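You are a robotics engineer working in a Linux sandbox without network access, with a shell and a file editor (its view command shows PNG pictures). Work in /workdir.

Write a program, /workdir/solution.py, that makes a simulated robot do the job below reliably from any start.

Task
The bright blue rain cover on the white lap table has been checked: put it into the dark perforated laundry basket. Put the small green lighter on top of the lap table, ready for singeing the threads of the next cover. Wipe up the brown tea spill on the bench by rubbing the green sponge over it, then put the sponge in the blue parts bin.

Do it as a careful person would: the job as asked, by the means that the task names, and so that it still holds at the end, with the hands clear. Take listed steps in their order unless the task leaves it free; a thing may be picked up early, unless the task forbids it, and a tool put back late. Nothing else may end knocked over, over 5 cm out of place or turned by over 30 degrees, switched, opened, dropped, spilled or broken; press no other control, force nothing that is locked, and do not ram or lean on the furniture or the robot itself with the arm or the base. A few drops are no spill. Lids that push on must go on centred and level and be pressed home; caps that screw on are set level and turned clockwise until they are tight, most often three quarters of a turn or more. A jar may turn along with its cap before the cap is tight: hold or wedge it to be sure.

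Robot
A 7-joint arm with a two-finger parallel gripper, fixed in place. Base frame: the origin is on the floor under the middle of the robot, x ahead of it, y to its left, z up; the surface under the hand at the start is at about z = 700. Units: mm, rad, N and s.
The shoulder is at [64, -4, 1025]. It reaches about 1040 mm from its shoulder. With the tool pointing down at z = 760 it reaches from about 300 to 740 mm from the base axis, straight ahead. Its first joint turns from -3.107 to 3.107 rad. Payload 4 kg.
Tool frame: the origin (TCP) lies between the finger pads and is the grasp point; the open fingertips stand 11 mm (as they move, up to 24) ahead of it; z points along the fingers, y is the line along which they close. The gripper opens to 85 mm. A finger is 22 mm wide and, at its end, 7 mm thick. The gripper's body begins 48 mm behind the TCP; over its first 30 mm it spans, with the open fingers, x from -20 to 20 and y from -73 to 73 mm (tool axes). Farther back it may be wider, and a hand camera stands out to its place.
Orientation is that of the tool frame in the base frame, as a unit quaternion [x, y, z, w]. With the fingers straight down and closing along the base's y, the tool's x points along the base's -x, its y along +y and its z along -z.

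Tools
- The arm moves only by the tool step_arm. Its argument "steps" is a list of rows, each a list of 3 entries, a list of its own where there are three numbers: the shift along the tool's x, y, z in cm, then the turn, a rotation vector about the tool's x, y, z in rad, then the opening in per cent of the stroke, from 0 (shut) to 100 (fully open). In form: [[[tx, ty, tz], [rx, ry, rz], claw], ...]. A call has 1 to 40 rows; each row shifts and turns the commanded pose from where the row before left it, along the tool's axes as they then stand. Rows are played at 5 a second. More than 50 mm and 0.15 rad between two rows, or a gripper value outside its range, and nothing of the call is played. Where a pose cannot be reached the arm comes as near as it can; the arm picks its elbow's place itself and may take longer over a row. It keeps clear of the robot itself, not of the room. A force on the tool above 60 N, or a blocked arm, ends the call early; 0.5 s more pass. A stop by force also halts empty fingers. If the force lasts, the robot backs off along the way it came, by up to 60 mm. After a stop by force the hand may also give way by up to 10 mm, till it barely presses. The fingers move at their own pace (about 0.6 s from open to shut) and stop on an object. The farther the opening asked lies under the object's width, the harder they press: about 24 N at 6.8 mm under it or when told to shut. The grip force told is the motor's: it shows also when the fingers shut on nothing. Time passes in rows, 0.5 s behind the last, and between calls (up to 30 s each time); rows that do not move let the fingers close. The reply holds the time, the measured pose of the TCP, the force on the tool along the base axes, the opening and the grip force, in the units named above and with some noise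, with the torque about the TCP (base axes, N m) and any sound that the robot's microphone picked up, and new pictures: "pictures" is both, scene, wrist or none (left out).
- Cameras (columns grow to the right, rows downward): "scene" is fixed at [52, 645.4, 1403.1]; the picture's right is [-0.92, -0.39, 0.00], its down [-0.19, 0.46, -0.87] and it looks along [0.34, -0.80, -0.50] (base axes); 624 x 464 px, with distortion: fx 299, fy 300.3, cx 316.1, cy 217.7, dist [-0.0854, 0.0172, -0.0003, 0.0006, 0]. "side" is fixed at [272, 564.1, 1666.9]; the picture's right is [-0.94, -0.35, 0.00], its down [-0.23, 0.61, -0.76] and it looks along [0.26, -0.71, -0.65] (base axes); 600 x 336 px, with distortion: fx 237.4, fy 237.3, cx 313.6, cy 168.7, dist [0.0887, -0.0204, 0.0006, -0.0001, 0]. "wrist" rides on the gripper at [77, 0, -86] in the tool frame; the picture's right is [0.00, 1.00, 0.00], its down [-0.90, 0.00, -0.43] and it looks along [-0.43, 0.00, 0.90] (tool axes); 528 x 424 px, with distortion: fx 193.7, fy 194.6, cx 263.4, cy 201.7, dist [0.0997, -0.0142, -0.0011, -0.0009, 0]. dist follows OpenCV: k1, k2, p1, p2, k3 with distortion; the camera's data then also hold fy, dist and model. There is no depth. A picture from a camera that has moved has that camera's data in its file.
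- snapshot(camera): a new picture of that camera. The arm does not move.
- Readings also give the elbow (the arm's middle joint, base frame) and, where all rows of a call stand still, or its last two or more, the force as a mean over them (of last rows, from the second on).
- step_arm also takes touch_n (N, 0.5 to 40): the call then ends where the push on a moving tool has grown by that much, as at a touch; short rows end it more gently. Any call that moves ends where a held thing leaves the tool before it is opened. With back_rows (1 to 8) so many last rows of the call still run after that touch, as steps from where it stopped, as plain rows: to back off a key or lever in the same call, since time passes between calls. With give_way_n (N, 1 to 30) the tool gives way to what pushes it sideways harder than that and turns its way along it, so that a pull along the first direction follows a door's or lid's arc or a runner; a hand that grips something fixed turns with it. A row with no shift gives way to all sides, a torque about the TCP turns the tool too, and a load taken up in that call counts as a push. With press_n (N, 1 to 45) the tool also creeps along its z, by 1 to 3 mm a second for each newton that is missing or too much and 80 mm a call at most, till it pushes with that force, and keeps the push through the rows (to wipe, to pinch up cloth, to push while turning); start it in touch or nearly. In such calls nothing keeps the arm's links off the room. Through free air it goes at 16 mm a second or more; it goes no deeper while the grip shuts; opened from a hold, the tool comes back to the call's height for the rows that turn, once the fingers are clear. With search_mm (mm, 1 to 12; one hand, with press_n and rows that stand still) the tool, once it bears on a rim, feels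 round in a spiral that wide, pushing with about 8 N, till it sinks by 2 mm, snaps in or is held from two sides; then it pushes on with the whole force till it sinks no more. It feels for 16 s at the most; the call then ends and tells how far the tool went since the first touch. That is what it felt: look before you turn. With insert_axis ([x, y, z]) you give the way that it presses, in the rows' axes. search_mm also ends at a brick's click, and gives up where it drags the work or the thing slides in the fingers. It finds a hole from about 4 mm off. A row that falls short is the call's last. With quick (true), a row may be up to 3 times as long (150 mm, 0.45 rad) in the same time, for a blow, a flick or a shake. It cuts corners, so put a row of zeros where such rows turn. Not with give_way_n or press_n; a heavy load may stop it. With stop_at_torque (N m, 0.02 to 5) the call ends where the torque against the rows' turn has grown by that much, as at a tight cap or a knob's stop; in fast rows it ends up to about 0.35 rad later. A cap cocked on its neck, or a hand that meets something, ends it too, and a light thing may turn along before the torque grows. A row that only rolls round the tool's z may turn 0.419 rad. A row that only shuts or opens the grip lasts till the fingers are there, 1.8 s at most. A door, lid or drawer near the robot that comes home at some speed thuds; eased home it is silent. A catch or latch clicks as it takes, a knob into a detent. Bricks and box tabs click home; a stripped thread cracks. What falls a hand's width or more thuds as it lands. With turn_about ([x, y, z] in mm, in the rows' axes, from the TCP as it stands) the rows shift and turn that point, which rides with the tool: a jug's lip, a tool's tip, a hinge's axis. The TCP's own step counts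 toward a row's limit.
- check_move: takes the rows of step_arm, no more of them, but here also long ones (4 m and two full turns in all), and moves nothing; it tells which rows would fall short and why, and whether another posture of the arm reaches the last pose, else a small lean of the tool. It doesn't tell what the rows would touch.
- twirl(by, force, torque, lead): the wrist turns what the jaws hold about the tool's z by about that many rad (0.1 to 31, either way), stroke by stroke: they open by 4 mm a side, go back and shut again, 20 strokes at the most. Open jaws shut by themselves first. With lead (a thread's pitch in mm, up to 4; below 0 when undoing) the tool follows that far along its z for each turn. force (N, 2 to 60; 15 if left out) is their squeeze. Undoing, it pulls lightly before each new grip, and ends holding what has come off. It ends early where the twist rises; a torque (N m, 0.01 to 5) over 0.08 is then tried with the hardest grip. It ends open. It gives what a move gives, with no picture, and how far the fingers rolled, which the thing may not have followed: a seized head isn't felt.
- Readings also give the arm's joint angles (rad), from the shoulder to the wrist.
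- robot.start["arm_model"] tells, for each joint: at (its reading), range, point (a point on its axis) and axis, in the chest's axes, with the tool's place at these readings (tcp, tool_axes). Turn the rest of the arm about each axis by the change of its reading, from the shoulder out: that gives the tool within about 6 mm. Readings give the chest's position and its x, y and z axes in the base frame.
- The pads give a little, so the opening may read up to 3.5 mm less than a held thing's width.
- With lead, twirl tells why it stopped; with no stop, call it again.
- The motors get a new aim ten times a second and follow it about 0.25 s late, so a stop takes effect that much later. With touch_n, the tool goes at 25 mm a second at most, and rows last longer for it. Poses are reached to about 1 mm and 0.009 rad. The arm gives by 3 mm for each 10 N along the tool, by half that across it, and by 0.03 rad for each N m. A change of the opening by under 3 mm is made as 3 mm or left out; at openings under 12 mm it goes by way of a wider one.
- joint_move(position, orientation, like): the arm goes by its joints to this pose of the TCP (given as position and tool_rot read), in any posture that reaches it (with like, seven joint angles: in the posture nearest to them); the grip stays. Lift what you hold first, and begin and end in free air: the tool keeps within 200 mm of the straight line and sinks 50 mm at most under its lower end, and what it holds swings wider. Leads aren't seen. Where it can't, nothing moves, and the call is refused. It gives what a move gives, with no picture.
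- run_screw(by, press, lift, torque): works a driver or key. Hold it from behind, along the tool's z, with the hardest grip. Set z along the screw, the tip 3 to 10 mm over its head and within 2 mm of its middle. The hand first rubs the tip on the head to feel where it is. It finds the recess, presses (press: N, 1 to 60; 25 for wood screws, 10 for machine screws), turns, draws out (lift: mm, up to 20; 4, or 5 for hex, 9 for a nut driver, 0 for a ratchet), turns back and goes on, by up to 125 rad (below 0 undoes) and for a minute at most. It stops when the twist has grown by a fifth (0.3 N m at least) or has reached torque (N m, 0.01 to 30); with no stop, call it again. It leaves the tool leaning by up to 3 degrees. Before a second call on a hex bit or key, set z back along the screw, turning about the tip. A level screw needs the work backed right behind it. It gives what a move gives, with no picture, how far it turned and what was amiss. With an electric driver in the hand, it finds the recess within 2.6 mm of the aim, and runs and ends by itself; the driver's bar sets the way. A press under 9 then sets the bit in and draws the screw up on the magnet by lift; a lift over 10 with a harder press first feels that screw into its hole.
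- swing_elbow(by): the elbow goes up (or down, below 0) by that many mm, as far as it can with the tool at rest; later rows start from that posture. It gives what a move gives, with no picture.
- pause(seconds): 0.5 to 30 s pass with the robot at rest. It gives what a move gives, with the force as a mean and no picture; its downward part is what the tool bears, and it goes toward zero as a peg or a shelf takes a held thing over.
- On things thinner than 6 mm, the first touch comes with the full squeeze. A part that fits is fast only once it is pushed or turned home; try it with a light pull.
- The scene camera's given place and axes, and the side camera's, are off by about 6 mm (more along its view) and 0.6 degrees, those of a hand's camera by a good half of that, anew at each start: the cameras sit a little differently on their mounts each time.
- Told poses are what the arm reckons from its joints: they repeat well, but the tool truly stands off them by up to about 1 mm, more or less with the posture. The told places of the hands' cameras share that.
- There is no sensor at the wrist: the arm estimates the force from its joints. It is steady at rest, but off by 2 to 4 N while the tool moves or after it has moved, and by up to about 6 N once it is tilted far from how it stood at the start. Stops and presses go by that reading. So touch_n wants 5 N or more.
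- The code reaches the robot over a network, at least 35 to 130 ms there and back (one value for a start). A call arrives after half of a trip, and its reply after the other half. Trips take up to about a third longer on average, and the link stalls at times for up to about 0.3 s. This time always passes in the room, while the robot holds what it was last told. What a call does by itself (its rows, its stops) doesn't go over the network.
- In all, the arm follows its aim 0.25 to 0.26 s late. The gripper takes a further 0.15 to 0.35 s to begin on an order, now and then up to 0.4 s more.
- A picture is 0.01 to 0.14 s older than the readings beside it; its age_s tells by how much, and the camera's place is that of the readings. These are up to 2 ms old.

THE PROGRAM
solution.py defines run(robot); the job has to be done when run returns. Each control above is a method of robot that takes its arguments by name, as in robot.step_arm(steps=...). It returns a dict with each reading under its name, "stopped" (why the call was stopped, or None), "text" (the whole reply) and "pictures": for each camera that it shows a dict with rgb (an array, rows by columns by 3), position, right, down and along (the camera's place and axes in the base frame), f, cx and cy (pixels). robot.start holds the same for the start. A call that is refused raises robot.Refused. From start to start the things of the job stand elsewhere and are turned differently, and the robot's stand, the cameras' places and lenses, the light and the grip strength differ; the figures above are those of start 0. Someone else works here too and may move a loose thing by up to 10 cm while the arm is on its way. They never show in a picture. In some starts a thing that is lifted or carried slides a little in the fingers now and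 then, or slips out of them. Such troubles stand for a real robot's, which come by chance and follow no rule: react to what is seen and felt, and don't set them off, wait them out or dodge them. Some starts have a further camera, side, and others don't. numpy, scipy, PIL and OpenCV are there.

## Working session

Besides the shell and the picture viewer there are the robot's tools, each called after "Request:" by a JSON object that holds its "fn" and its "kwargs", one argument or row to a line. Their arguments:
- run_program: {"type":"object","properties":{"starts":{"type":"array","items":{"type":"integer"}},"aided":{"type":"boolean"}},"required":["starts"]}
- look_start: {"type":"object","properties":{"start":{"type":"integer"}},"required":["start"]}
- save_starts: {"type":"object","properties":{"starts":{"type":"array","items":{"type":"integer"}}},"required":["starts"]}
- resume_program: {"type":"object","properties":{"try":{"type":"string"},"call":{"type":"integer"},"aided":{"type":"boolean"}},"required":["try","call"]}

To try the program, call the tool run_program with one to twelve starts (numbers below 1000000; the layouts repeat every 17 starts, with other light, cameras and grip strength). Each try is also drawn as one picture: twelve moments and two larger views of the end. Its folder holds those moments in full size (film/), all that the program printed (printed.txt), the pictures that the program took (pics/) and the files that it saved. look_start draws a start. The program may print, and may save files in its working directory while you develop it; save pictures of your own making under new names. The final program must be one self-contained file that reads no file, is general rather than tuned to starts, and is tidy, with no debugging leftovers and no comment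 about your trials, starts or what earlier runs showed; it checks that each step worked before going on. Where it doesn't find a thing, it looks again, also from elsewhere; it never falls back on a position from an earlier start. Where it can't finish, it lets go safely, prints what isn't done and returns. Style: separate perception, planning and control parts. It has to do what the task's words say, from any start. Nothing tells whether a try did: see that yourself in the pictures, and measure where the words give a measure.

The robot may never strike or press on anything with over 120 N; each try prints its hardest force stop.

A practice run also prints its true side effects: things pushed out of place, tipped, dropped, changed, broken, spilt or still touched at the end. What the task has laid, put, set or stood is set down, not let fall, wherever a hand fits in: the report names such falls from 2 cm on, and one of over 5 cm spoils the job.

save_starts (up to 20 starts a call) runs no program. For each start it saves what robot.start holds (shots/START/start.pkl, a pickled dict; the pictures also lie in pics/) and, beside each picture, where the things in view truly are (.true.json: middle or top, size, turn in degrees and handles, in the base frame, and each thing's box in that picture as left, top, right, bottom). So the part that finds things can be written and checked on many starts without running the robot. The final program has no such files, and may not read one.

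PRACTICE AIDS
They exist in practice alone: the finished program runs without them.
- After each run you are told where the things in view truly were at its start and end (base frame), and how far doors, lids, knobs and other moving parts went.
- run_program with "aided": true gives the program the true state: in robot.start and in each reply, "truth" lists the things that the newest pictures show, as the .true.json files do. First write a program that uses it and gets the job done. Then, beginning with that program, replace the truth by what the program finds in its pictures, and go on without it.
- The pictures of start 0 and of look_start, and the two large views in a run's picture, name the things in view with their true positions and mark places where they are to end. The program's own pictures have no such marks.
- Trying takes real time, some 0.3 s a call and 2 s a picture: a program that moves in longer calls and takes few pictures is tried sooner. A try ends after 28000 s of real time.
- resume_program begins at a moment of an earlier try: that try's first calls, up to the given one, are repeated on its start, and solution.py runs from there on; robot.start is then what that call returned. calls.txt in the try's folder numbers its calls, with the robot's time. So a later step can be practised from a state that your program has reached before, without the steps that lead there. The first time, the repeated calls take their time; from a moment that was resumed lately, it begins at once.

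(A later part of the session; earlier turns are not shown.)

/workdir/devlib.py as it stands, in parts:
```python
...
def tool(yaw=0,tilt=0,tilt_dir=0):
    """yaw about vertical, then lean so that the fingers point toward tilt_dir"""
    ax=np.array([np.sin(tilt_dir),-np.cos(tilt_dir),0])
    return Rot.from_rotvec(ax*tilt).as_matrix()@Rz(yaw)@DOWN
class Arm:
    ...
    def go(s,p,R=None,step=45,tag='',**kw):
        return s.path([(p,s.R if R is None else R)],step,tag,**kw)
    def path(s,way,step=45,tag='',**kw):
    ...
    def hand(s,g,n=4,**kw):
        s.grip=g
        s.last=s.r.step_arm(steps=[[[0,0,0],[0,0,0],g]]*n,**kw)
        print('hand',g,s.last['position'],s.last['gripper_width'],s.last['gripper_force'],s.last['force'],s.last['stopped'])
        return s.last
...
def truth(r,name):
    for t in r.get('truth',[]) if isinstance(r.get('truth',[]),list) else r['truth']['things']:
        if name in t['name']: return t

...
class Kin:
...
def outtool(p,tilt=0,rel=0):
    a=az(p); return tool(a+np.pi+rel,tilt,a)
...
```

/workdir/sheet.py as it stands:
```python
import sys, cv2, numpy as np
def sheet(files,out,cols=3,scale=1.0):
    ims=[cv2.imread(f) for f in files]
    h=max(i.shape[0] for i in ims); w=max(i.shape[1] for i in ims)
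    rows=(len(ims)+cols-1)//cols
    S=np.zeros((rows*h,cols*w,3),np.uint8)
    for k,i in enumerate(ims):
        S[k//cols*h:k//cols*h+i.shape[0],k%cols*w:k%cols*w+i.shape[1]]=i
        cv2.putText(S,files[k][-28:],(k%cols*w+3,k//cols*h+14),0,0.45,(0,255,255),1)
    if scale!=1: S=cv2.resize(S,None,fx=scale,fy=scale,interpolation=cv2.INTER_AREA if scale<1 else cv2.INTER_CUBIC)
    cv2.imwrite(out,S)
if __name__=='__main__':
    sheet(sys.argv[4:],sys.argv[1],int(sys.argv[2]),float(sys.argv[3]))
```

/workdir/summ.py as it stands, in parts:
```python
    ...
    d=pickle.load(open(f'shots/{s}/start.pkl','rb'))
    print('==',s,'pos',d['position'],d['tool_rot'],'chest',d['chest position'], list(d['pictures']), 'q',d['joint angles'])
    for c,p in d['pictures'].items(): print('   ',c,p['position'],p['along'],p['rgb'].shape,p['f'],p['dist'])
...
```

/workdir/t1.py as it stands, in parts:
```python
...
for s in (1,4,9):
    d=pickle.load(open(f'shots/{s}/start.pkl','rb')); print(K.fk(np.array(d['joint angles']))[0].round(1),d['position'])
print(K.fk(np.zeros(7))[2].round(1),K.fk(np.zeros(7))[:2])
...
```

Request:
{"fn": "run_program", "kwargs": {
  "starts": [0],
  "aided": true
}}

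```text
start 0: the program ran to its end; ended at 36 s after 15 calls; force stops 0; side effects: cover blue task is still touched; picture: runs/003_start0/film.png
truly, at the start (base frame, mm): bright blue rain cover middle [844.0, 83.0, 960.0], its own corners (two of the hem, then the upper outer ends) [[759.0, 169.0, 967.0], [753.0, 32.0, 959.0], [904.0, -70.0, 971.0], [949.0, 197.0, 959.0]], the middle of its top edge [933.0, 67.0, 953.0], 90% lying open; laundry basket middle [770.0, -615.0, 874.0], turned -90.0 degrees; thread lighter middle [350.0, 143.0, 706.0], turned -124.0 degrees; lap table top top [780.0, -20.0, 950.0], turned -90.0 degrees; scouring sponge middle [330.0, -330.0, 713.0]; parts bin middle [336.0, -597.0, 762.0], turned 11.0 degrees
truly, at the end (base frame, mm): bright blue rain cover middle [741.0, 90.0, 1211.0], its own corners (two of the hem, then the upper outer ends) [[667.0, 120.0, 1225.0], [681.0, 44.0, 1244.0], [748.0, 69.0, 1096.0], [807.0, 131.0, 1138.0]], the middle of its top edge [832.0, 75.0, 1211.0], 30% lying open; laundry basket middle [770.0, -615.0, 874.0], turned -90.0 degrees; thread lighter middle [350.0, 143.0, 706.0], turned -124.0 degrees; lap table top top [780.0, -20.0, 950.0], turned -90.0 degrees; scouring sponge middle [330.0, -330.0, 713.0]; parts bin middle [336.0, -597.0, 762.0], turned 11.0 degrees; lap table middle [802.0, -1.0, 931.0], turned -90.0 degrees
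truly, parts that move: right folding leg turns from 0 (shut) to 96 (open) degrees: -0 at the start, -0 to -0 on the way, -0 at the end; left folding leg turns from 0 (shut) to 96 (open) degrees: -0 at the start, -0 to -0 on the way, 0 at the end
os [776.7, 89.8, 1152.9] err [ 0.1 -0.4 -0.1] [-0.003 -0.002 -0.001] F [2.2, -2.4, -0.2] w 85.1 0.1 q [0.18, 0.595, 0.129, 0.866, -0.098, 1.089, 0.051] stop None
     ["joints allow a turn about the tool's z of: [3.316, -3.316]"]
above t 24.4 pos [799.2, 92.6, 1019.4] err [ 0.2 -0.4 -0.6] [ 0.001  0.    -0.   ] F [2.6, -1.4, -1.0] w 59.2 0.0 q [0.188, 0.681, 0.134, 1.14, -0.14, 0.728, 0.091] stop None
     ["joints allow a turn about the tool's z of: [3.665, -3.491]"]
touch t 27.4 pos [800.0, 92.4, 972.9] err [ 1.  -0.6 22.9] [-0.003  0.008 -0.002] F [1.5, -1.6, -0.3] w 59.2 0.3 q [0.187, 0.716, 0.122, 1.232, -0.145, 0.592, 0.101] stop stopped in row 2: the force on the tool changed by as much as was asked; the commanded pose now lies on the row's line, as far along as the tool got
     ["joints allow a turn about the tool's z of: [3.665, -3.665]", "stopped in row 2: the force on the tool changed by as much as was asked; the commanded pose now lies on the row's line, as far along as the tool got"]
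up t 28.9 pos [798.9, 93.7, 977.8] err [-1.1  1.3  0.9] [ 0.004 -0.008  0.001] F [1.3, -1.3, -1.4] w 59.2 0.0 q [0.187, 0.712, 0.12, 1.216, -0.145, 0.618, 0.098] stop None
     ["joints allow a turn about the tool's z of: [3.665, -3.665]"]
hand 0 [798.9, 93.5, 977.9] 1.5 24.0 [1.4, -1.1, 0.3] None
lift t 32.9 pos [799.4, 92.2, 1076.8] err [-0.6 -0.2 -0.1] [ 0.004 -0.01   0.002] F [2.5, -1.8, -0.7] w 1.5 23.8 q [0.185, 0.656, 0.138, 0.997, -0.126, 0.895, 0.072] stop None
     ["joints allow a turn about the tool's z of: [3.491, -3.316]"]
{'name': 'bright blue rain cover', 'centre': [823.0, 85.0, 1003.0], 'corners': [[938.0, 102.0, 995.0], [878.0, 187.0, 970.0], [738.0, 108.0, 1031.0], [826.0, -37.0, 951.0]], 'top_z': 1069.0, 'own_corners': [[747.0, 116.0, 1000.0], [765.0, 35.0, 1033.0], [842.0, -31.0, 951.0], [891.0, 181.0, 954.0]], 'lies_open': 0.53, 'neck': [916.0, 80.0, 993.0]}
lift t 36.1 pos [722.3, 92.0, 1296.9] err [ 2.3 -0.4  0. ] [ 0.004 -0.01   0.002] F [2.8, -2.0, -1.1] w 1.5 24.1 q [0.175, 0.592, 0.148, 0.374, -0.11, 1.58, 0.014] stop None
     ["joints allow a turn about the tool's z of: [3.142, -3.142]"]
{'name': 'bright blue rain cover', 'centre': [739.0, 90.0, 1211.0], 'corners': [[852.0, 77.0, 1213.0], [803.0, 146.0, 1166.0], [663.0, 119.0, 1241.0], [681.0, 43.0, 1246.0]], 'top_z': 1290.0, 'own_corners': [[667.0, 119.0, 1224.0], [681.0, 43.0, 1246.0], [745.0, 73.0, 1096.0], [802.0, 130.0, 1135.0]], 'lies_open': 0.3, 'neck': [830.0, 77.0, 1208.0]}
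```

```bash
cd /workdir; grep -v 'joints allow' runs/003_start0/printed.txt | cut -c1-260 | head -12; ls runs/003_start0/pics/*.png | xargs -n1 basename | tr '\n' ' '; python3 sheet.py v/a.png 4 0.75 $(ls runs/003_start0/pics/*.png | tail -n +4)
```

```text
like [-0.01 -0.23  0.    1.64 -0.    1.13  0.01]
 clock: 8.7 | position: [449.7, -0.3, 1230.4] | tool_rot: [0.955, -0.003, 0.297, -0.001] | force: [1.6, -2.2, -0.5] | torque: [0.28, 0.24, 0.31] | gripper_width: 85.1 | gripper_force: 0.0 | joint angles: [-0.007, -0.229, 0.0, 1.637, -0.005, 1.133, 0.002] | elb
v t 11.2 pos [455.5, 215.0, 1230.3] err [ 0.6 -0.7  0.3] [-0.001  0.004  0.002] F [1.4, -2.5, -0.6] w 85.1 0.1 q [0.204, -0.15, -0.23, 1.635, -0.082, 0.951, 0.075] stop None
v t 15.0 pos [404.8, -289.0, 1230.1] err [0.6 0.9 0.1] [ 0.002 -0.003  0.   ] F [2.4, -2.4, -0.4] w 85.1 0.0 q [-0.295, -0.168, 0.321, 1.642, 0.117, 0.963, -0.101] stop None
v t 16.8 pos [596.1, -450.6, 1200.4] err [0.7 0.4 0.4] [ 0.001 -0.007 -0.001] F [0.6, -2.3, 0.7] w 85.1 0.3 q [-0.489, 0.478, 0.412, 0.99, -0.288, 1.019, 0.155] stop None
v t 18.0 pos [656.6, -501.1, 1150.5] err [0.  1.4 0.5] [ 0.001 -0.003 -0.   ] F [1.7, -1.6, -1.3] w 85.1 0.0 q [-0.557, 0.698, 0.386, 0.766, -0.342, 1.018, 0.145] stop None
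v t 20.8 pos [649.9, -201.2, 1179.5] err [-0.1 -1.2 -0.5] [-0.002 -0.001  0.005] F [2.5, -1.9, 1.0] w 85.1 0.0 q [-0.14, 0.326, 0.293, 1.215, -0.15, 1.016, 0.098] stop None
above t 23.0 pos [776.7, 89.8, 1152.9] err [ 0.1 -0.4 -0.1] [-0.003 -0.002 -0.001] F [2.2, -2.4, -0.2] w 85.1 0.1 q [0.18, 0.595, 0.129, 0.866, -0.098, 1.089, 0.051] stop None
above t 24.4 pos [799.2, 92.6, 1019.4] err [ 0.2 -0.4 -0.6] [ 0.001  0.    -0.   ] F [2.6, -1.4, -1.0] w 59.2 0.0 q [0.188, 0.681, 0.134, 1.14, -0.14, 0.728, 0.091] stop None
touch t 27.4 pos [800.0, 92.4, 972.9] err [ 1.  -0.6 22.9] [-0.003  0.008 -0.002] F [1.5, -1.6, -0.3] w 59.2 0.3 q [0.187, 0.716, 0.122, 1.232, -0.145, 0.592, 0.101] stop stopped in row 2: the force on the tool changed by as much as was asked; the commanded po
up t 28.9 pos [798.9, 93.7, 977.8] err [-1.1  1.3  0.9] [ 0.004 -0.008  0.001] F [1.3, -1.3, -1.4] w 59.2 0.0 q [0.187, 0.712, 0.12, 1.216, -0.145, 0.618, 0.098] stop None
hand 0 [798.9, 93.5, 977.9] 1.5 24.0 [1.4, -1.1, 0.3] None
000_scene.png 000_side.png 000_wrist.png 003_wrist.png 004_wrist.png 005_wrist.png 007_wrist.png 008_wrist.png 009_wrist.png 011_wrist.png 012_wrist.png 013_scene.png 013_wrist.png 015_scene.png 015_wrist.png 016_scene.png 016_wrist.png 017_scene.png 017_wrist.png 018_side.png 
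```

View /workdir/v/a.png

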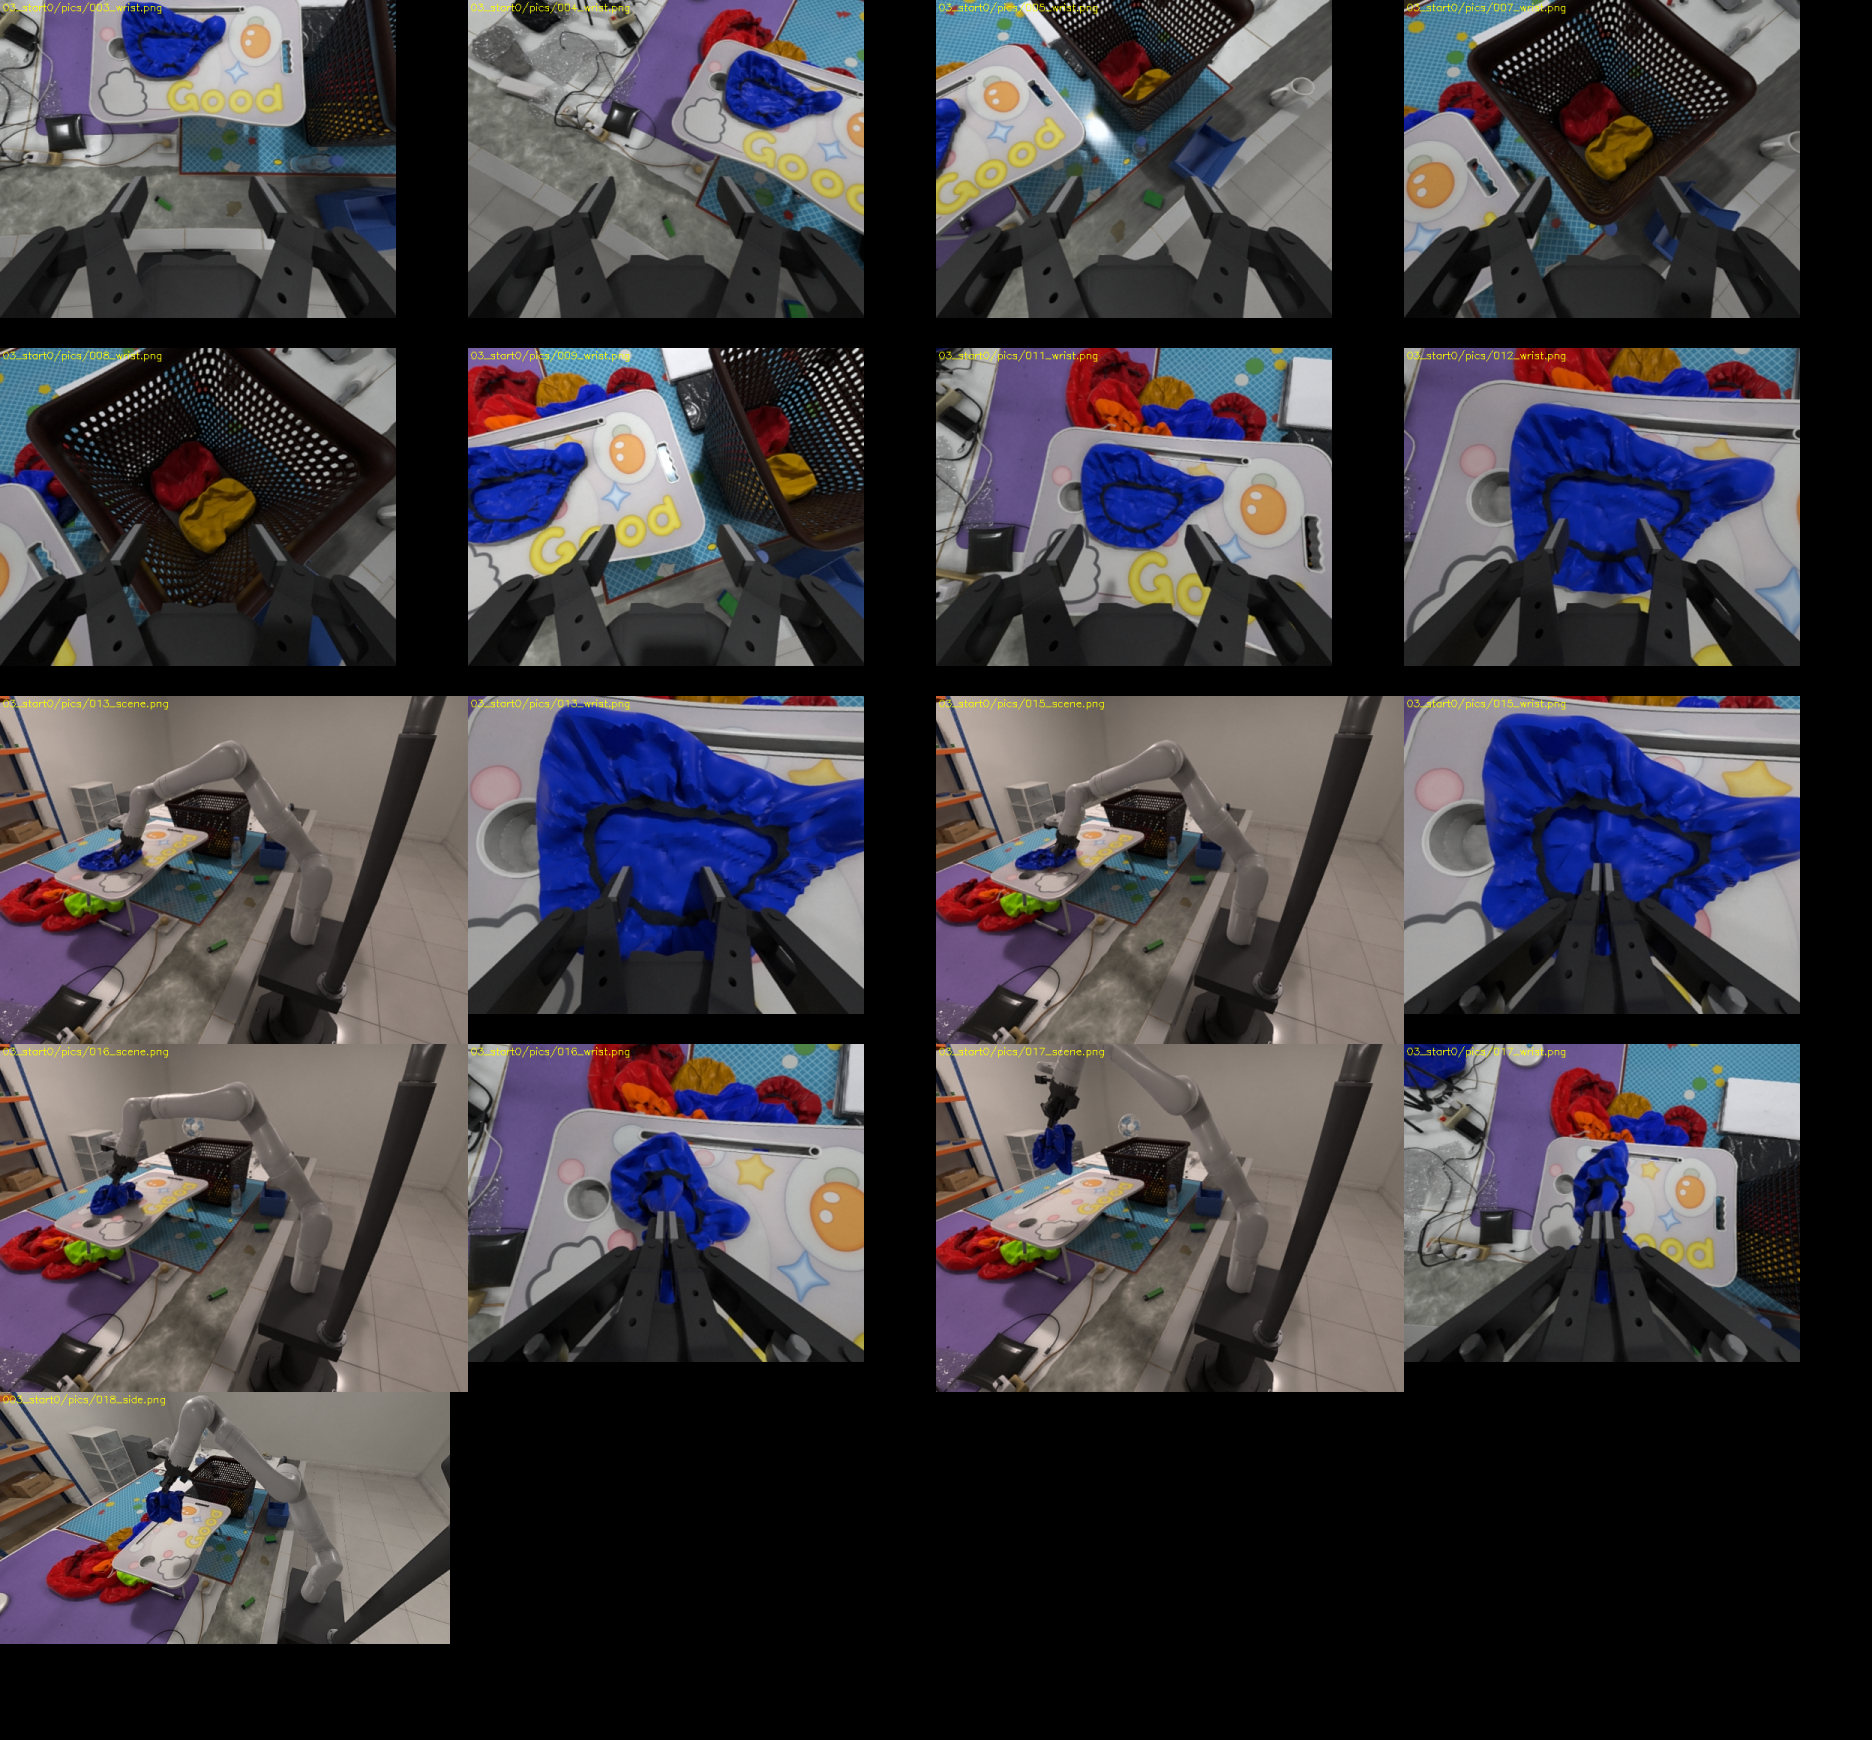

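```bash
cd /workdir; cat > vis.py <<'E'
import numpy as np, cv2, json
class View:
    def __init__(s,pic):
        s.rgb=pic['rgb']; s.o=np.array(pic['position'],float); s.R=np.array([pic['right'],pic['down'],pic['along']],float)
        s.K=np.array([[pic['f'],0,pic['cx']],[0,pic.get('fy',pic['f']),pic['cy']],[0,0,1]]); s.d=np.array(pic.get('dist',[0]*5),float)
    def project(s,P):
        c=(np.asarray(P,float)-s.o)@s.R.T; z=c[...,2]; zz=np.maximum(z,1e-3); x=c[...,0]/zz; y=c[...,1]/zz; r=x*x+y*y
        k1,k2,p1,p2,k3=s.d; bad=(z<10)|(r>3.2); r=np.minimum(r,4); g=1+r*(k1+r*(k2+r*k3))
        u=s.K[0,0]*(x*g+2*p1*x*y+p2*(r+2*x*x))+s.K[0,2]; v=s.K[1,1]*(y*g+p1*(r+2*y*y)+2*p2*x*y)+s.K[1,2]
        return np.where(bad[...,None],-1e4,np.stack([u,v],-1))
    def rays(s,uv):
        n=cv2.undistortPointsIter(np.asarray(uv,np.float64).reshape(-1,1,2),s.K,s.d,None,None,(3,30,1e-4)).reshape(-1,2)
        return np.c_[n,np.ones(len(n))]@s.R
    def plane(s,uv,z):
        r=s.rays(uv); return s.o+r*((z-s.o[2])/r[:,2])[:,None]
    def top(s,x0,x1,y0,y1,z,res=2,img=None):
        X,Y=np.meshgrid(np.arange(x1,x0,-res),np.arange(y1,y0,-res),indexing='ij')
        uv=s.project(np.stack([X,Y,0*X+z],-1)).astype(np.float32)
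        return cv2.remap(s.rgb if img is None else img,uv[...,0],uv[...,1],cv2.INTER_LINEAR)
def load(f):
    p=json.load(open(f.replace('.png','.json'))); p['rgb']=cv2.imread(f)[...,::-1].copy(); return p
def grid(im,x0,x1,y0,y1,res,st=100):
    im=np.ascontiguousarray((255*(im/255.)**0.7).astype(np.uint8))
    for x in range(int(np.ceil(x0/st))*st,int(x1),st):
        r=int((x1-x)/res); im[r,::3]=(0,255,0); cv2.putText(im,str(x),(0,r),0,0.35,(0,255,0))
    for y in range(int(np.ceil(y0/st))*st,int(y1),st):
        c=int((y1-y)/res); im[::3,min(c,im.shape[1]-1)]=(0,255,0); cv2.putText(im,str(y),(c,10),0,0.35,(0,255,0))
    return im
def save(f,ims,cols=3):
    h=max(i.shape[0] for i in ims); w=max(i.shape[1] for i in ims); rows=(len(ims)+cols-1)//cols
    S=np.zeros((rows*h,cols*w,3),np.uint8)
    for k,i in enumerate(ims): S[k//cols*h:k//cols*h+i.shape[0],k%cols*w:k%cols*w+i.shape[1]]=i if i.ndim==3 else i[...,None]
    cv2.imwrite(f,S[...,::-1])
E
cat > t2.py <<'E'
from vis import *
V=lambda n:View(load(f'runs/003_start0/pics/{n:03d}_wrist.png'))
ims=[]
b=(510,1030,-875,-355)
for n,z in((7,1040),(8,1040),(7,780),(8,780)): ims.append(grid(V(n).top(*b,z,1.2),*b,1.2))
b=(560,1080,-330,330)
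ims.append(grid(V(3).top(*b,950,1.5),*b,1.5));ims.append(grid(V(17).top(*b,950,1.5),*b,1.5))
save('v/a.png',ims)
# sweep heights in basket
a,c=V(7),V(8)
for name,box in (('yellow',(660,740,-690,-540)),('red',(770,870,-680,-550))):
    sc=[]
    for z in range(700,900,10):
        A=a.top(*box,z,2).astype(float);B=c.top(*box,z,2).astype(float); sc.append((z,round(np.abs(A-B).mean(),1)))
    print(name,[(z,float(s)) for z,s in sc])
E
python3 t2.py
```

```text
yellow [(700, 7.6), (710, 7.3), (720, 6.9), (730, 6.4), (740, 5.8), (750, 5.0), (760, 4.1), (770, 3.4), (780, 3.2), (790, 3.5), (800, 3.9), (810, 4.8), (820, 6.0), (830, 7.6), (840, 9.3), (850, 11.2), (860, 13.3), (870, 15.5), (880, 17.6), (890, 19.0)]
red [(700, 8.2), (710, 7.3), (720, 6.4), (730, 5.6), (740, 4.7), (750, 3.8), (760, 2.7), (770, 2.1), (780, 1.9), (790, 2.0), (800, 2.1), (810, 2.2), (820, 2.4), (830, 2.6), (840, 2.9), (850, 3.2), (860, 3.4), (870, 3.7), (880, 4.1), (890, 4.7)]
```

View /workdir/v/a.png

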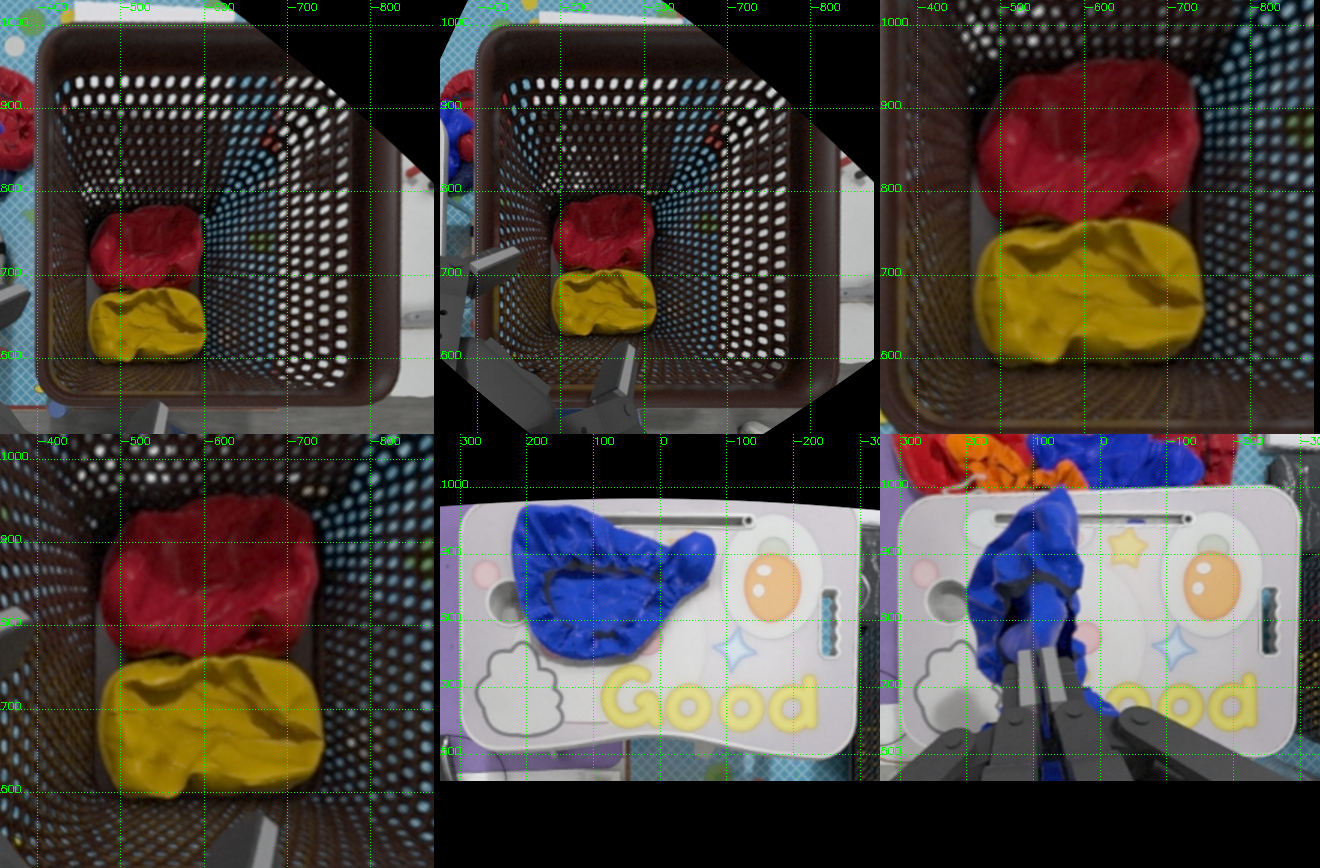

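```bash
cd /workdir; cat > t3.py <<'E'
from vis import *
import pickle
from scipy.spatial.transform import Rotation as Rot
ims=[]
for s,cam,plane in ((6,'scene','xz'),(1,'scene','xz'),(14,'scene','xz'),(14,'side','yz'),(4,'side','yz')):
    d=pickle.load(open(f'shots/{s}/start.pkl','rb')); v=View(d['pictures'][cam]); p=np.array(d['position']); R=Rot.from_quat(d['tool_rot']).as_matrix()
    res=0.8
    Z,A=np.meshgrid(np.arange(-340,40,res),np.arange(-120,130,res),indexing='ij')
    P=np.stack([A,0*A,Z] if plane=='xz' else [0*A,A,Z],-1)@R.T+p
    uv=v.project(P).astype(np.float32); im=cv2.remap(v.rgb,uv[...,0],uv[...,1],cv2.INTER_CUBIC); im=(255*(im/255.)**0.6).astype(np.uint8)
    for z in range(-320,40,40): r=int((z+340)/res); im[r,::4]=(0,255,0); cv2.putText(im,str(z),(0,r),0,0.35,(255,255,0))
    for a in range(-80,130,40): c=int((a+120)/res); im[::4,c]=(0,255,0); cv2.putText(im,str(a),(c,10),0,0.35,(255,255,0))
    ims.append(im)
save('v/a.png',ims,5)
E
python3 t3.py
```

```text
(no output)
```

View /workdir/v/a.png

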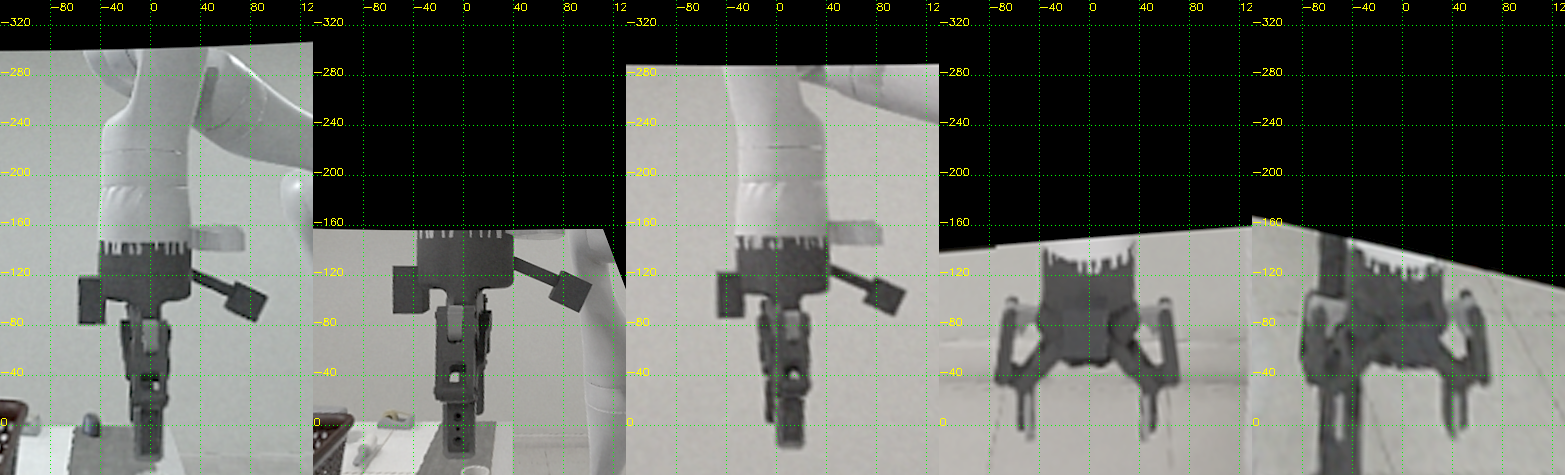

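```bash
cd /workdir; cat > solution.py <<'E'
import sys, os
sys.path.insert(0,'/workdir')
from devlib import *
def run(robot):
    print(list(robot.start.keys()))
    a=Arm(robot); K=Kin(pickle.load(open('/workdir/shots/0/start.pkl','rb'))); a.grip=0
    way=[]
    for ang in (0,-0.25,-0.5,-0.7):
        p=np.array([60+670*np.cos(ang),670*np.sin(ang),1290.]); way.append((p,outtool(p,0.7)))
    a.path(way,step=30,tag='swing',pictures='both'); print(truth(a.last,'cover'))
    p=np.array([690,-540,1130.]); a.go(p,outtool(p,0.8),step=30,tag='in',pictures='both'); print(truth(a.last,'cover'))
    p=np.array([715,-560,950.]); a.go(p,outtool(p,0.65),step=20,tag='in',pictures='both'); print(truth(a.last,'cover'))
    p=np.array([715,-560,860.]); a.go(p,outtool(p,0.6),tag='in',touch_n=8,pictures='both'); print(truth(a.last,'cover'))
    a.hand(60,pictures='both'); print(truth(a.last,'cover'))
    p=np.array([700,-545,1000.]); a.go(p,outtool(p,0.65),step=20,tag='out',pictures='wrist'); print(truth(a.last,'cover'))
    p=np.array([640,-490,1180.]); a.go(p,outtool(p,0.7),tag='out',pictures='wrist'); print(truth(a.last,'cover'))
    # lighter
    p=np.array([430,-100,1130.]); a.go(p,outtool(p,0.2),tag='mid')
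    yaw=np.radians(-124); R=tool(yaw,0.2,yaw+np.pi); g=np.array([350,143,700.])
    a.go(g+[0,0,200],R,tag='hover',pictures='wrist')
    t=g+[0,0,5]-R[:,2]*23
    a.go(t+[0,0,40],tag='pre',pictures='wrist')
    a.go(t,tag='down',touch_n=6,pictures='wrist')
    a.hand(0,pictures='wrist')
    a.go(t+[0,0,100],tag='lift',pictures='both'); print(truth(a.last,'lighter'))
    a.go([420,100,1050],tag='lift')
    R=tool(np.pi,0.2,0); t=np.array([750,0,955.])-R[:,2]*23
    a.go(t+[0,0,60],R,tag='over',pictures='wrist'); print(truth(a.last,'lighter'))
    a.go(t+[0,0,-10],tag='down',touch_n=6,pictures='wrist'); print(truth(a.last,'lighter'))
    a.hand(60)
    a.go(t+[-60,0,120],tag='up',pictures='wrist'); print(truth(a.last,'lighter'))
    p=np.array([430,-200,1050.]); a.go(p,outtool(p,0.2),tag='mid',pictures='wrist')
    R=tool(np.radians(28.7+180)); g=np.array([330,-330,700.]); a.grip=100
    a.go(g+[0,0,200],R,tag='hover',pictures='wrist')
    a.go(g+[0,0,31],R,tag='down',pictures='wrist')
    a.hand(45,pictures='wrist'); a.hand(35,pictures='wrist')
    a.go(g+[0,0,100],R,tag='lift',pictures='both'); print(truth(a.last,'sponge'))
E
```

```text
(no output)
```

Request:
{"fn": "resume_program", "kwargs": {
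  "try": "003_start0",
  "call": 14,
  "aided": true
}}

```text
start 0: the program ran to its end; ended at 92 s after 24 calls; force stops 0; side effects: sponge is still touched; sponge was laid on the spill, not wiped over it; picture: runs/004_start0/film.png
truly, at the start (base frame, mm): bright blue rain cover middle [844.0, 83.0, 960.0], its own corners (two of the hem, then the upper outer ends) [[759.0, 169.0, 967.0], [753.0, 32.0, 959.0], [904.0, -70.0, 971.0], [949.0, 197.0, 959.0]], the middle of its top edge [933.0, 67.0, 953.0], 90% lying open; laundry basket middle [770.0, -615.0, 874.0], turned -90.0 degrees; thread lighter middle [350.0, 143.0, 706.0], turned -124.0 degrees; lap table top top [780.0, -20.0, 950.0], turned -90.0 degrees; scouring sponge middle [330.0, -330.0, 713.0]; parts bin middle [336.0, -597.0, 762.0], turned 11.0 degrees
truly, at the end (base frame, mm): bright blue rain cover middle [692.0, -586.0, 777.0], its own corners (two of the hem, then the upper outer ends) [[695.0, -506.0, 769.0], [617.0, -562.0, 770.0], [713.0, -564.0, 737.0], [784.0, -598.0, 751.0]], the middle of its top edge [732.0, -673.0, 783.0], 40% lying open; laundry basket middle [770.0, -615.0, 874.0], turned -90.0 degrees; thread lighter middle [749.0, 0.0, 956.0], turned 180.0 degrees; lap table top top [780.0, -20.0, 950.0], turned -90.0 degrees; scouring sponge middle [332.0, -331.0, 778.0]; parts bin middle [336.0, -597.0, 762.0], turned 11.0 degrees; water bottle middle [508.0, -408.0, 799.0], turned 110.0 degrees; bottle cap middle [508.0, -408.0, 891.0], turned 110.0 degrees
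truly, parts that move: right folding leg turns from 0 (shut) to 96 (open) degrees: -0 at the start, -0 to -0 on the way, -0 at the end; left folding leg turns from 0 (shut) to 96 (open) degrees: -0 at the start, -0 to 0.1 on the way, 0.1 at the end
013.0], 'size': [81.0, 24.0, 12.0], 'yaw': -180.0, 'tilt': 1, 'foot_top_z': [1006.0, 1020.0]}
down t 77.0 pos [746.1, 0.5, 980.9] err [ 0.7  0.5 13.4] [0.002 0.    0.004] F [1.6, -1.2, 0.1] w 24.0 23.5 q [0.052, 0.829, 0.145, 0.822, -0.12, 1.295, 0.052] stop stopped in row 2: the force on the tool changed by as much as was asked; the commanded pose now lies on the row's line, as far along as the tool got
     ["joints allow a turn about the tool's z of: [3.316, -3.316]", "stopped in row 2: the force on the tool changed by as much as was asked; the commanded pose now lies on the row's line, as far along as the tool got"]
{'name': 'thread lighter', 'centre': [749.0, 0.0, 956.0], 'size': [81.0, 24.0, 12.0], 'yaw': 180.0, 'tilt': 0, 'foot_top_z': [950.0, 963.0]}
hand 60 [746.2, 0.4, 981.1] 51.3 0.2 [1.8, -1.3, 0.3] None
up t 80.2 pos [684.6, -0.2, 1097.2] err [-0.8 -0.2 -0.3] [ 0.     0.002 -0.   ] F [1.6, -1.2, -1.2] w 51.3 0.1 q [0.056, 0.635, 0.147, 0.819, -0.099, 1.489, 0.047] stop None
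     ["joints allow a turn about the tool's z of: [3.316, -3.316]"]
{'name': 'thread lighter', 'centre': [749.0, 0.0, 956.0], 'size': [81.0, 24.0, 12.0], 'yaw': 180.0, 'tilt': 0, 'foot_top_z': [950.0, 962.0]}
mid t 82.4 pos [429.3, -201.3, 1050.4] err [-0.7 -1.3  0.4] [ 0.006  0.001 -0.005] F [2.1, -1.1, 0.2] w 51.3 0.1 q [-0.222, 0.133, 0.33, 1.728, -0.066, 1.089, 0.079] stop None
     ["joints allow a turn about the tool's z of: [3.142, -2.967]"]
hover t 84.7 pos [331.0, -330.9, 900.0] err [ 1.  -0.9  0. ] [ 0.     0.    -0.003] F [0.9, 0.3, -1.2] w 85.1 0.0 q [-0.838, 0.443, 0.068, 1.798, -0.038, 0.901, 1.429] stop None
     ["joints allow a turn about the tool's z of: [5.585, -2.793]"]
down t 86.1 pos [331.1, -332.3, 731.0] err [ 1.1 -2.3  0. ] [ 0.002  0.    -0.002] F [0.6, 1.0, -1.0] w 85.1 0.1 q [-0.866, 0.777, 0.035, 1.923, -0.058, 0.443, 1.445] stop None
     ["joints allow a turn about the tool's z of: [5.585, -2.618]"]
hand 45 [330.6, -331.3, 732.1] 40.0 4.0 [-0.4, 0.1, 0.8] None
hand 35 [330.8, -331.7, 732.7] 30.8 6.0 [0.2, 0.5, 2.1] None
lift t 91.8 pos [331.6, -331.4, 801.2] err [ 1.6 -1.4  1.2] [-0.004 -0.001 -0.002] F [0.5, -0.7, -0.3] w 30.8 4.7 q [-0.857, 0.62, 0.042, 1.906, -0.04, 0.611, 1.426] stop None
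     ["joints allow a turn about the tool's z of: [5.585, -2.618]"]
{'name': 'scouring sponge', 'centre': [332.0, -331.0, 778.0], 'corners': [[373.0, -337.0, 767.0], [349.0, -293.0, 767.0], [291.0, -325.0, 767.0], [315.0, -369.0, 768.0]], 'top_z': 792.0}
```

```bash
cd /workdir; grep -v 'joints allow' runs/004_start0/printed.txt | sed -e "s/'corners.*'top_z'/top/" -e "s/'own_corners.*//" | cut -c1-190 | head -30; python3 sheet.py v/a.png 5 0.62 $(ls runs/004_start0/pics/*wrist.png | tail -n 20)
```

```text
swing t 40.9 pos [572.7, -430.7, 1289.5] err [ 0.3  0.9 -0.5] [ 0.002 -0.001  0.003] F [1.5, -2.1, -2.0] w 1.5 24.0 q [-0.553, 0.445, 0.337, 0.738, -0.223, 1.279, 0.093] stop None
{'name': 'bright blue rain cover', 'centre': [578.0, -451.0, 1204.0], top: 1283.0, 
in t 43.3 pos [690.5, -539.1, 1130.1] err [0.5 0.9 0.1] [0.006 0.002 0.004] F [0.7, -2.4, -0.8] w 1.5 23.9 q [-0.599, 0.775, 0.321, 0.749, -0.333, 0.846, 0.145] stop None
{'name': 'bright blue rain cover', 'centre': [703.0, -552.0, 1046.0], top: 1127.0, 
in t 45.9 pos [716.0, -558.9, 949.8] err [ 1.   1.1 -0.2] [0.    0.007 0.005] F [0.3, -1.7, -0.3] w 1.5 24.0 q [-0.62, 1.037, 0.297, 0.689, -0.34, 0.785, 0.134] stop None
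{'name': 'bright blue rain cover', 'centre': [723.0, -569.0, 863.0], top: 949.0, 
in t 50.1 pos [716.3, -558.5, 859.6] err [ 1.3  1.5 -0.4] [ 0.001 -0.002  0.005] F [0.3, -2.3, -0.5] w 1.5 23.7 q [-0.628, 1.15, 0.274, 0.695, -0.347, 0.724, 0.145] stop None
{'name': 'bright blue rain cover', 'centre': [709.0, -585.0, 793.0], top: 854.0, 
hand 60 [715.4, -558.9, 859.5] 51.3 0.0 [0.0, -2.2, -0.1] None
{'name': 'bright blue rain cover', 'centre': [698.0, -584.0, 782.0], top: 838.0, 
out t 54.5 pos [699.9, -543.8, 998.2] err [-0.1  1.2 -1.8] [-0.002  0.001  0.003] F [0.1, -1.6, -2.8] w 51.3 0.0 q [-0.613, 0.941, 0.288, 0.735, -0.312, 0.843, 0.131] stop None
{'name': 'bright blue rain cover', 'centre': [692.0, -586.0, 777.0], top: 829.0, 
out t 56.1 pos [640.1, -488.9, 1179.0] err [ 0.1  1.1 -1. ] [ 0.003 -0.004  0.001] F [1.8, -2.4, -2.2] w 51.3 0.1 q [-0.565, 0.641, 0.353, 0.775, -0.295, 1.059, 0.126] stop None
{'name': 'bright blue rain cover', 'centre': [692.0, -586.0, 777.0], top: 829.0, 
mid t 59.5 pos [430.6, -99.5, 1129.6] err [ 0.6  0.5 -0.4] [ 0.002 -0.     0.002] F [1.4, -1.0, -0.6] w 51.3 0.0 q [-0.12, 0.016, 0.154, 1.597, -0.009, 1.33, 0.01] stop None
hover t 62.1 pos [351.3, 143.7, 899.1] err [ 1.3  0.7 -0.9] [-0.006 -0.001 -0.003] F [0.2, -0.8, -0.7] w 51.3 0.0 q [0.194, 0.168, -0.175, 2.264, -0.155, 0.553, 0.742] stop None
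pre t 63.3 pos [348.6, 139.5, 766.9] err [ 1.2  0.3 -0.6] [-0.004 -0.     0.002] F [1.4, 0.8, 0.6] w 51.3 0.0 q [0.168, 0.576, -0.22, 2.433, -0.169, -0.019, 0.803] stop None
down t 66.2 pos [348.5, 140.7, 727.3] err [ 1.1  1.5 -0.2] [-0.005  0.002  0.002] F [1.7, -1.1, -0.7] w 51.3 0.1 q [0.175, 0.724, -0.218, 2.445, -0.154, -0.183, 0.801] stop None
hand 0 [348.4, 140.6, 727.3] 24.0 23.4 [1.6, -1.2, -1.0] None
lift t 69.4 pos [348.2, 139.9, 827.6] err [0.8 0.7 0.1] [-0.006  0.003  0.002] F [1.9, 0.0, -0.3] w 24.0 23.4 q [0.166, 0.363, -0.211, 2.382, -0.161, 0.239, 0.77] stop None
{'name': 'thread lighter', 'centre': [350.0, 142.0, 805.0], 'size': [81.0, 24.0, 12.0], 'yaw': -124.0, 'tilt': 1, 'foot_top_z': [798.0, 811.0]}
lift t 71.2 pos [420.7, 100.9, 1050.2] err [0.7 0.9 0.2] [-0.004 -0.     0.002] F [0.3, -0.6, -0.5] w 24.0 23.3 q [0.045, 0.072, -0.112, 1.794, -0.15, 1.14, 0.873] stop None
over t 73.6 pos [746.3, 0.2, 1037.6] err [0.9 0.2 0.1] [ 0.002  0.    -0.004] F [1.1, -1.9, -0.6] w 24.0 24.0 q [0.042, 0.833, 0.15, 0.634, -0.124, 1.48, 0.051] stop None
{'name': 'thread lighter', 'centre': [749.0, 0.0, 1013.0], 'size': [81.0, 24.0, 12.0], 'yaw': -180.0, 'tilt': 1, 'foot_top_z': [1006.0, 1020.0]}
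down t 77.0 pos [746.1, 0.5, 980.9] err [ 0.7  0.5 13.4] [0.002 0.    0.004] F [1.6, -1.2, 0.1] w 24.0 23.5 q [0.052, 0.829, 0.145, 0.822, -0.12, 1.295, 0.052] stop stopped in row 2: the for
{'name': 'thread lighter', 'centre': [749.0, 0.0, 956.0], 'size': [81.0, 24.0, 12.0], 'yaw': 180.0, 'tilt': 0, 'foot_top_z': [950.0, 963.0]}
hand 60 [746.2, 0.4, 981.1] 51.3 0.2 [1.8, -1.3, 0.3] None
up t 80.2 pos [684.6, -0.2, 1097.2] err [-0.8 -0.2 -0.3] [ 0.     0.002 -0.   ] F [1.6, -1.2, -1.2] w 51.3 0.1 q [0.056, 0.635, 0.147, 0.819, -0.099, 1.489, 0.047] stop None
{'name': 'thread lighter', 'centre': [749.0, 0.0, 956.0], 'size': [81.0, 24.0, 12.0], 'yaw': 180.0, 'tilt': 0, 'foot_top_z': [950.0, 962.0]}
mid t 82.4 pos [429.3, -201.3, 1050.4] err [-0.7 -1.3  0.4] [ 0.006  0.001 -0.005] F [2.1, -1.1, 0.2] w 51.3 0.1 q [-0.222, 0.133, 0.33, 1.728, -0.066, 1.089, 0.079] stop None
```

View /workdir/v/a.png

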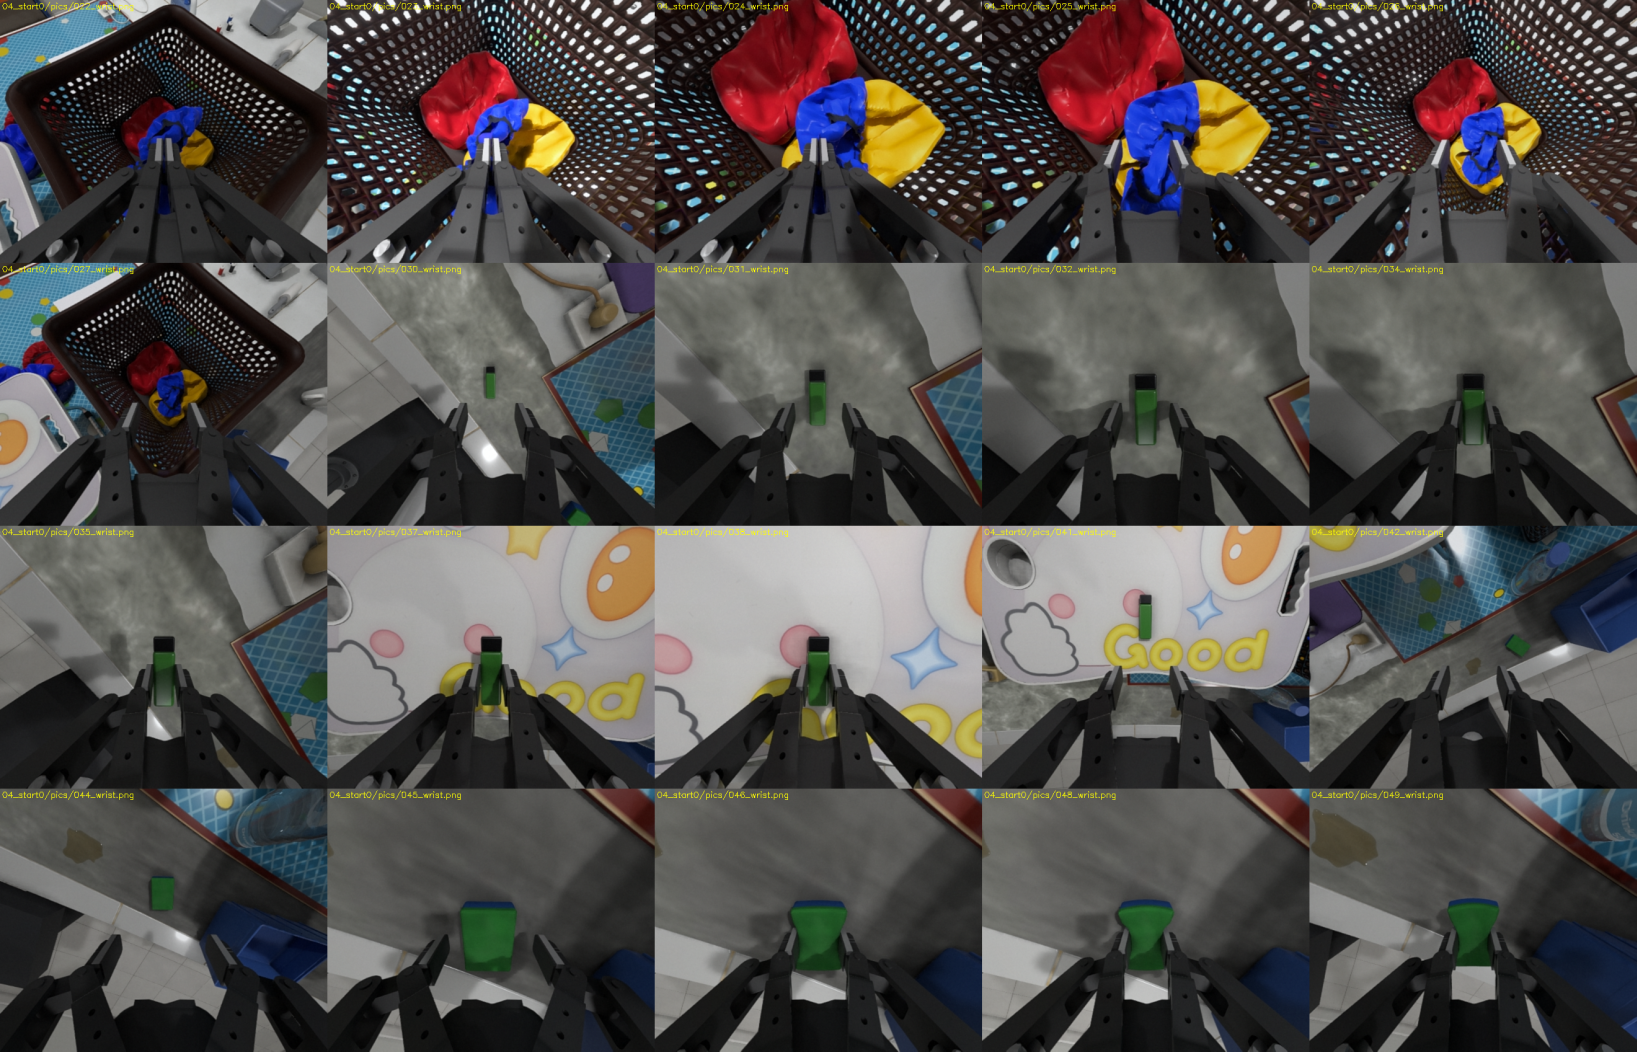

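```bash
cd /workdir; cat > t2.py <<'E'
from vis import *
V=lambda n:View(load(f'runs/004_start0/pics/{n:03d}_wrist.png'))
b=(270,400,-230,-100)
save('v/a.png',[grid(V(n).top(*b,700,0.4),*b,0.4,20) for n in (44,49)]+[grid(View(load('runs/002_start0/pics/010_wrist.png')).top(*b,700,0.4),*b,0.4,20)])
E
python3 t2.py; tail -3 runs/004_start0/calls.txt
```

```text
36 88.1 s step_arm
37 90.6 s step_arm
38 91.8 s step_arm
```

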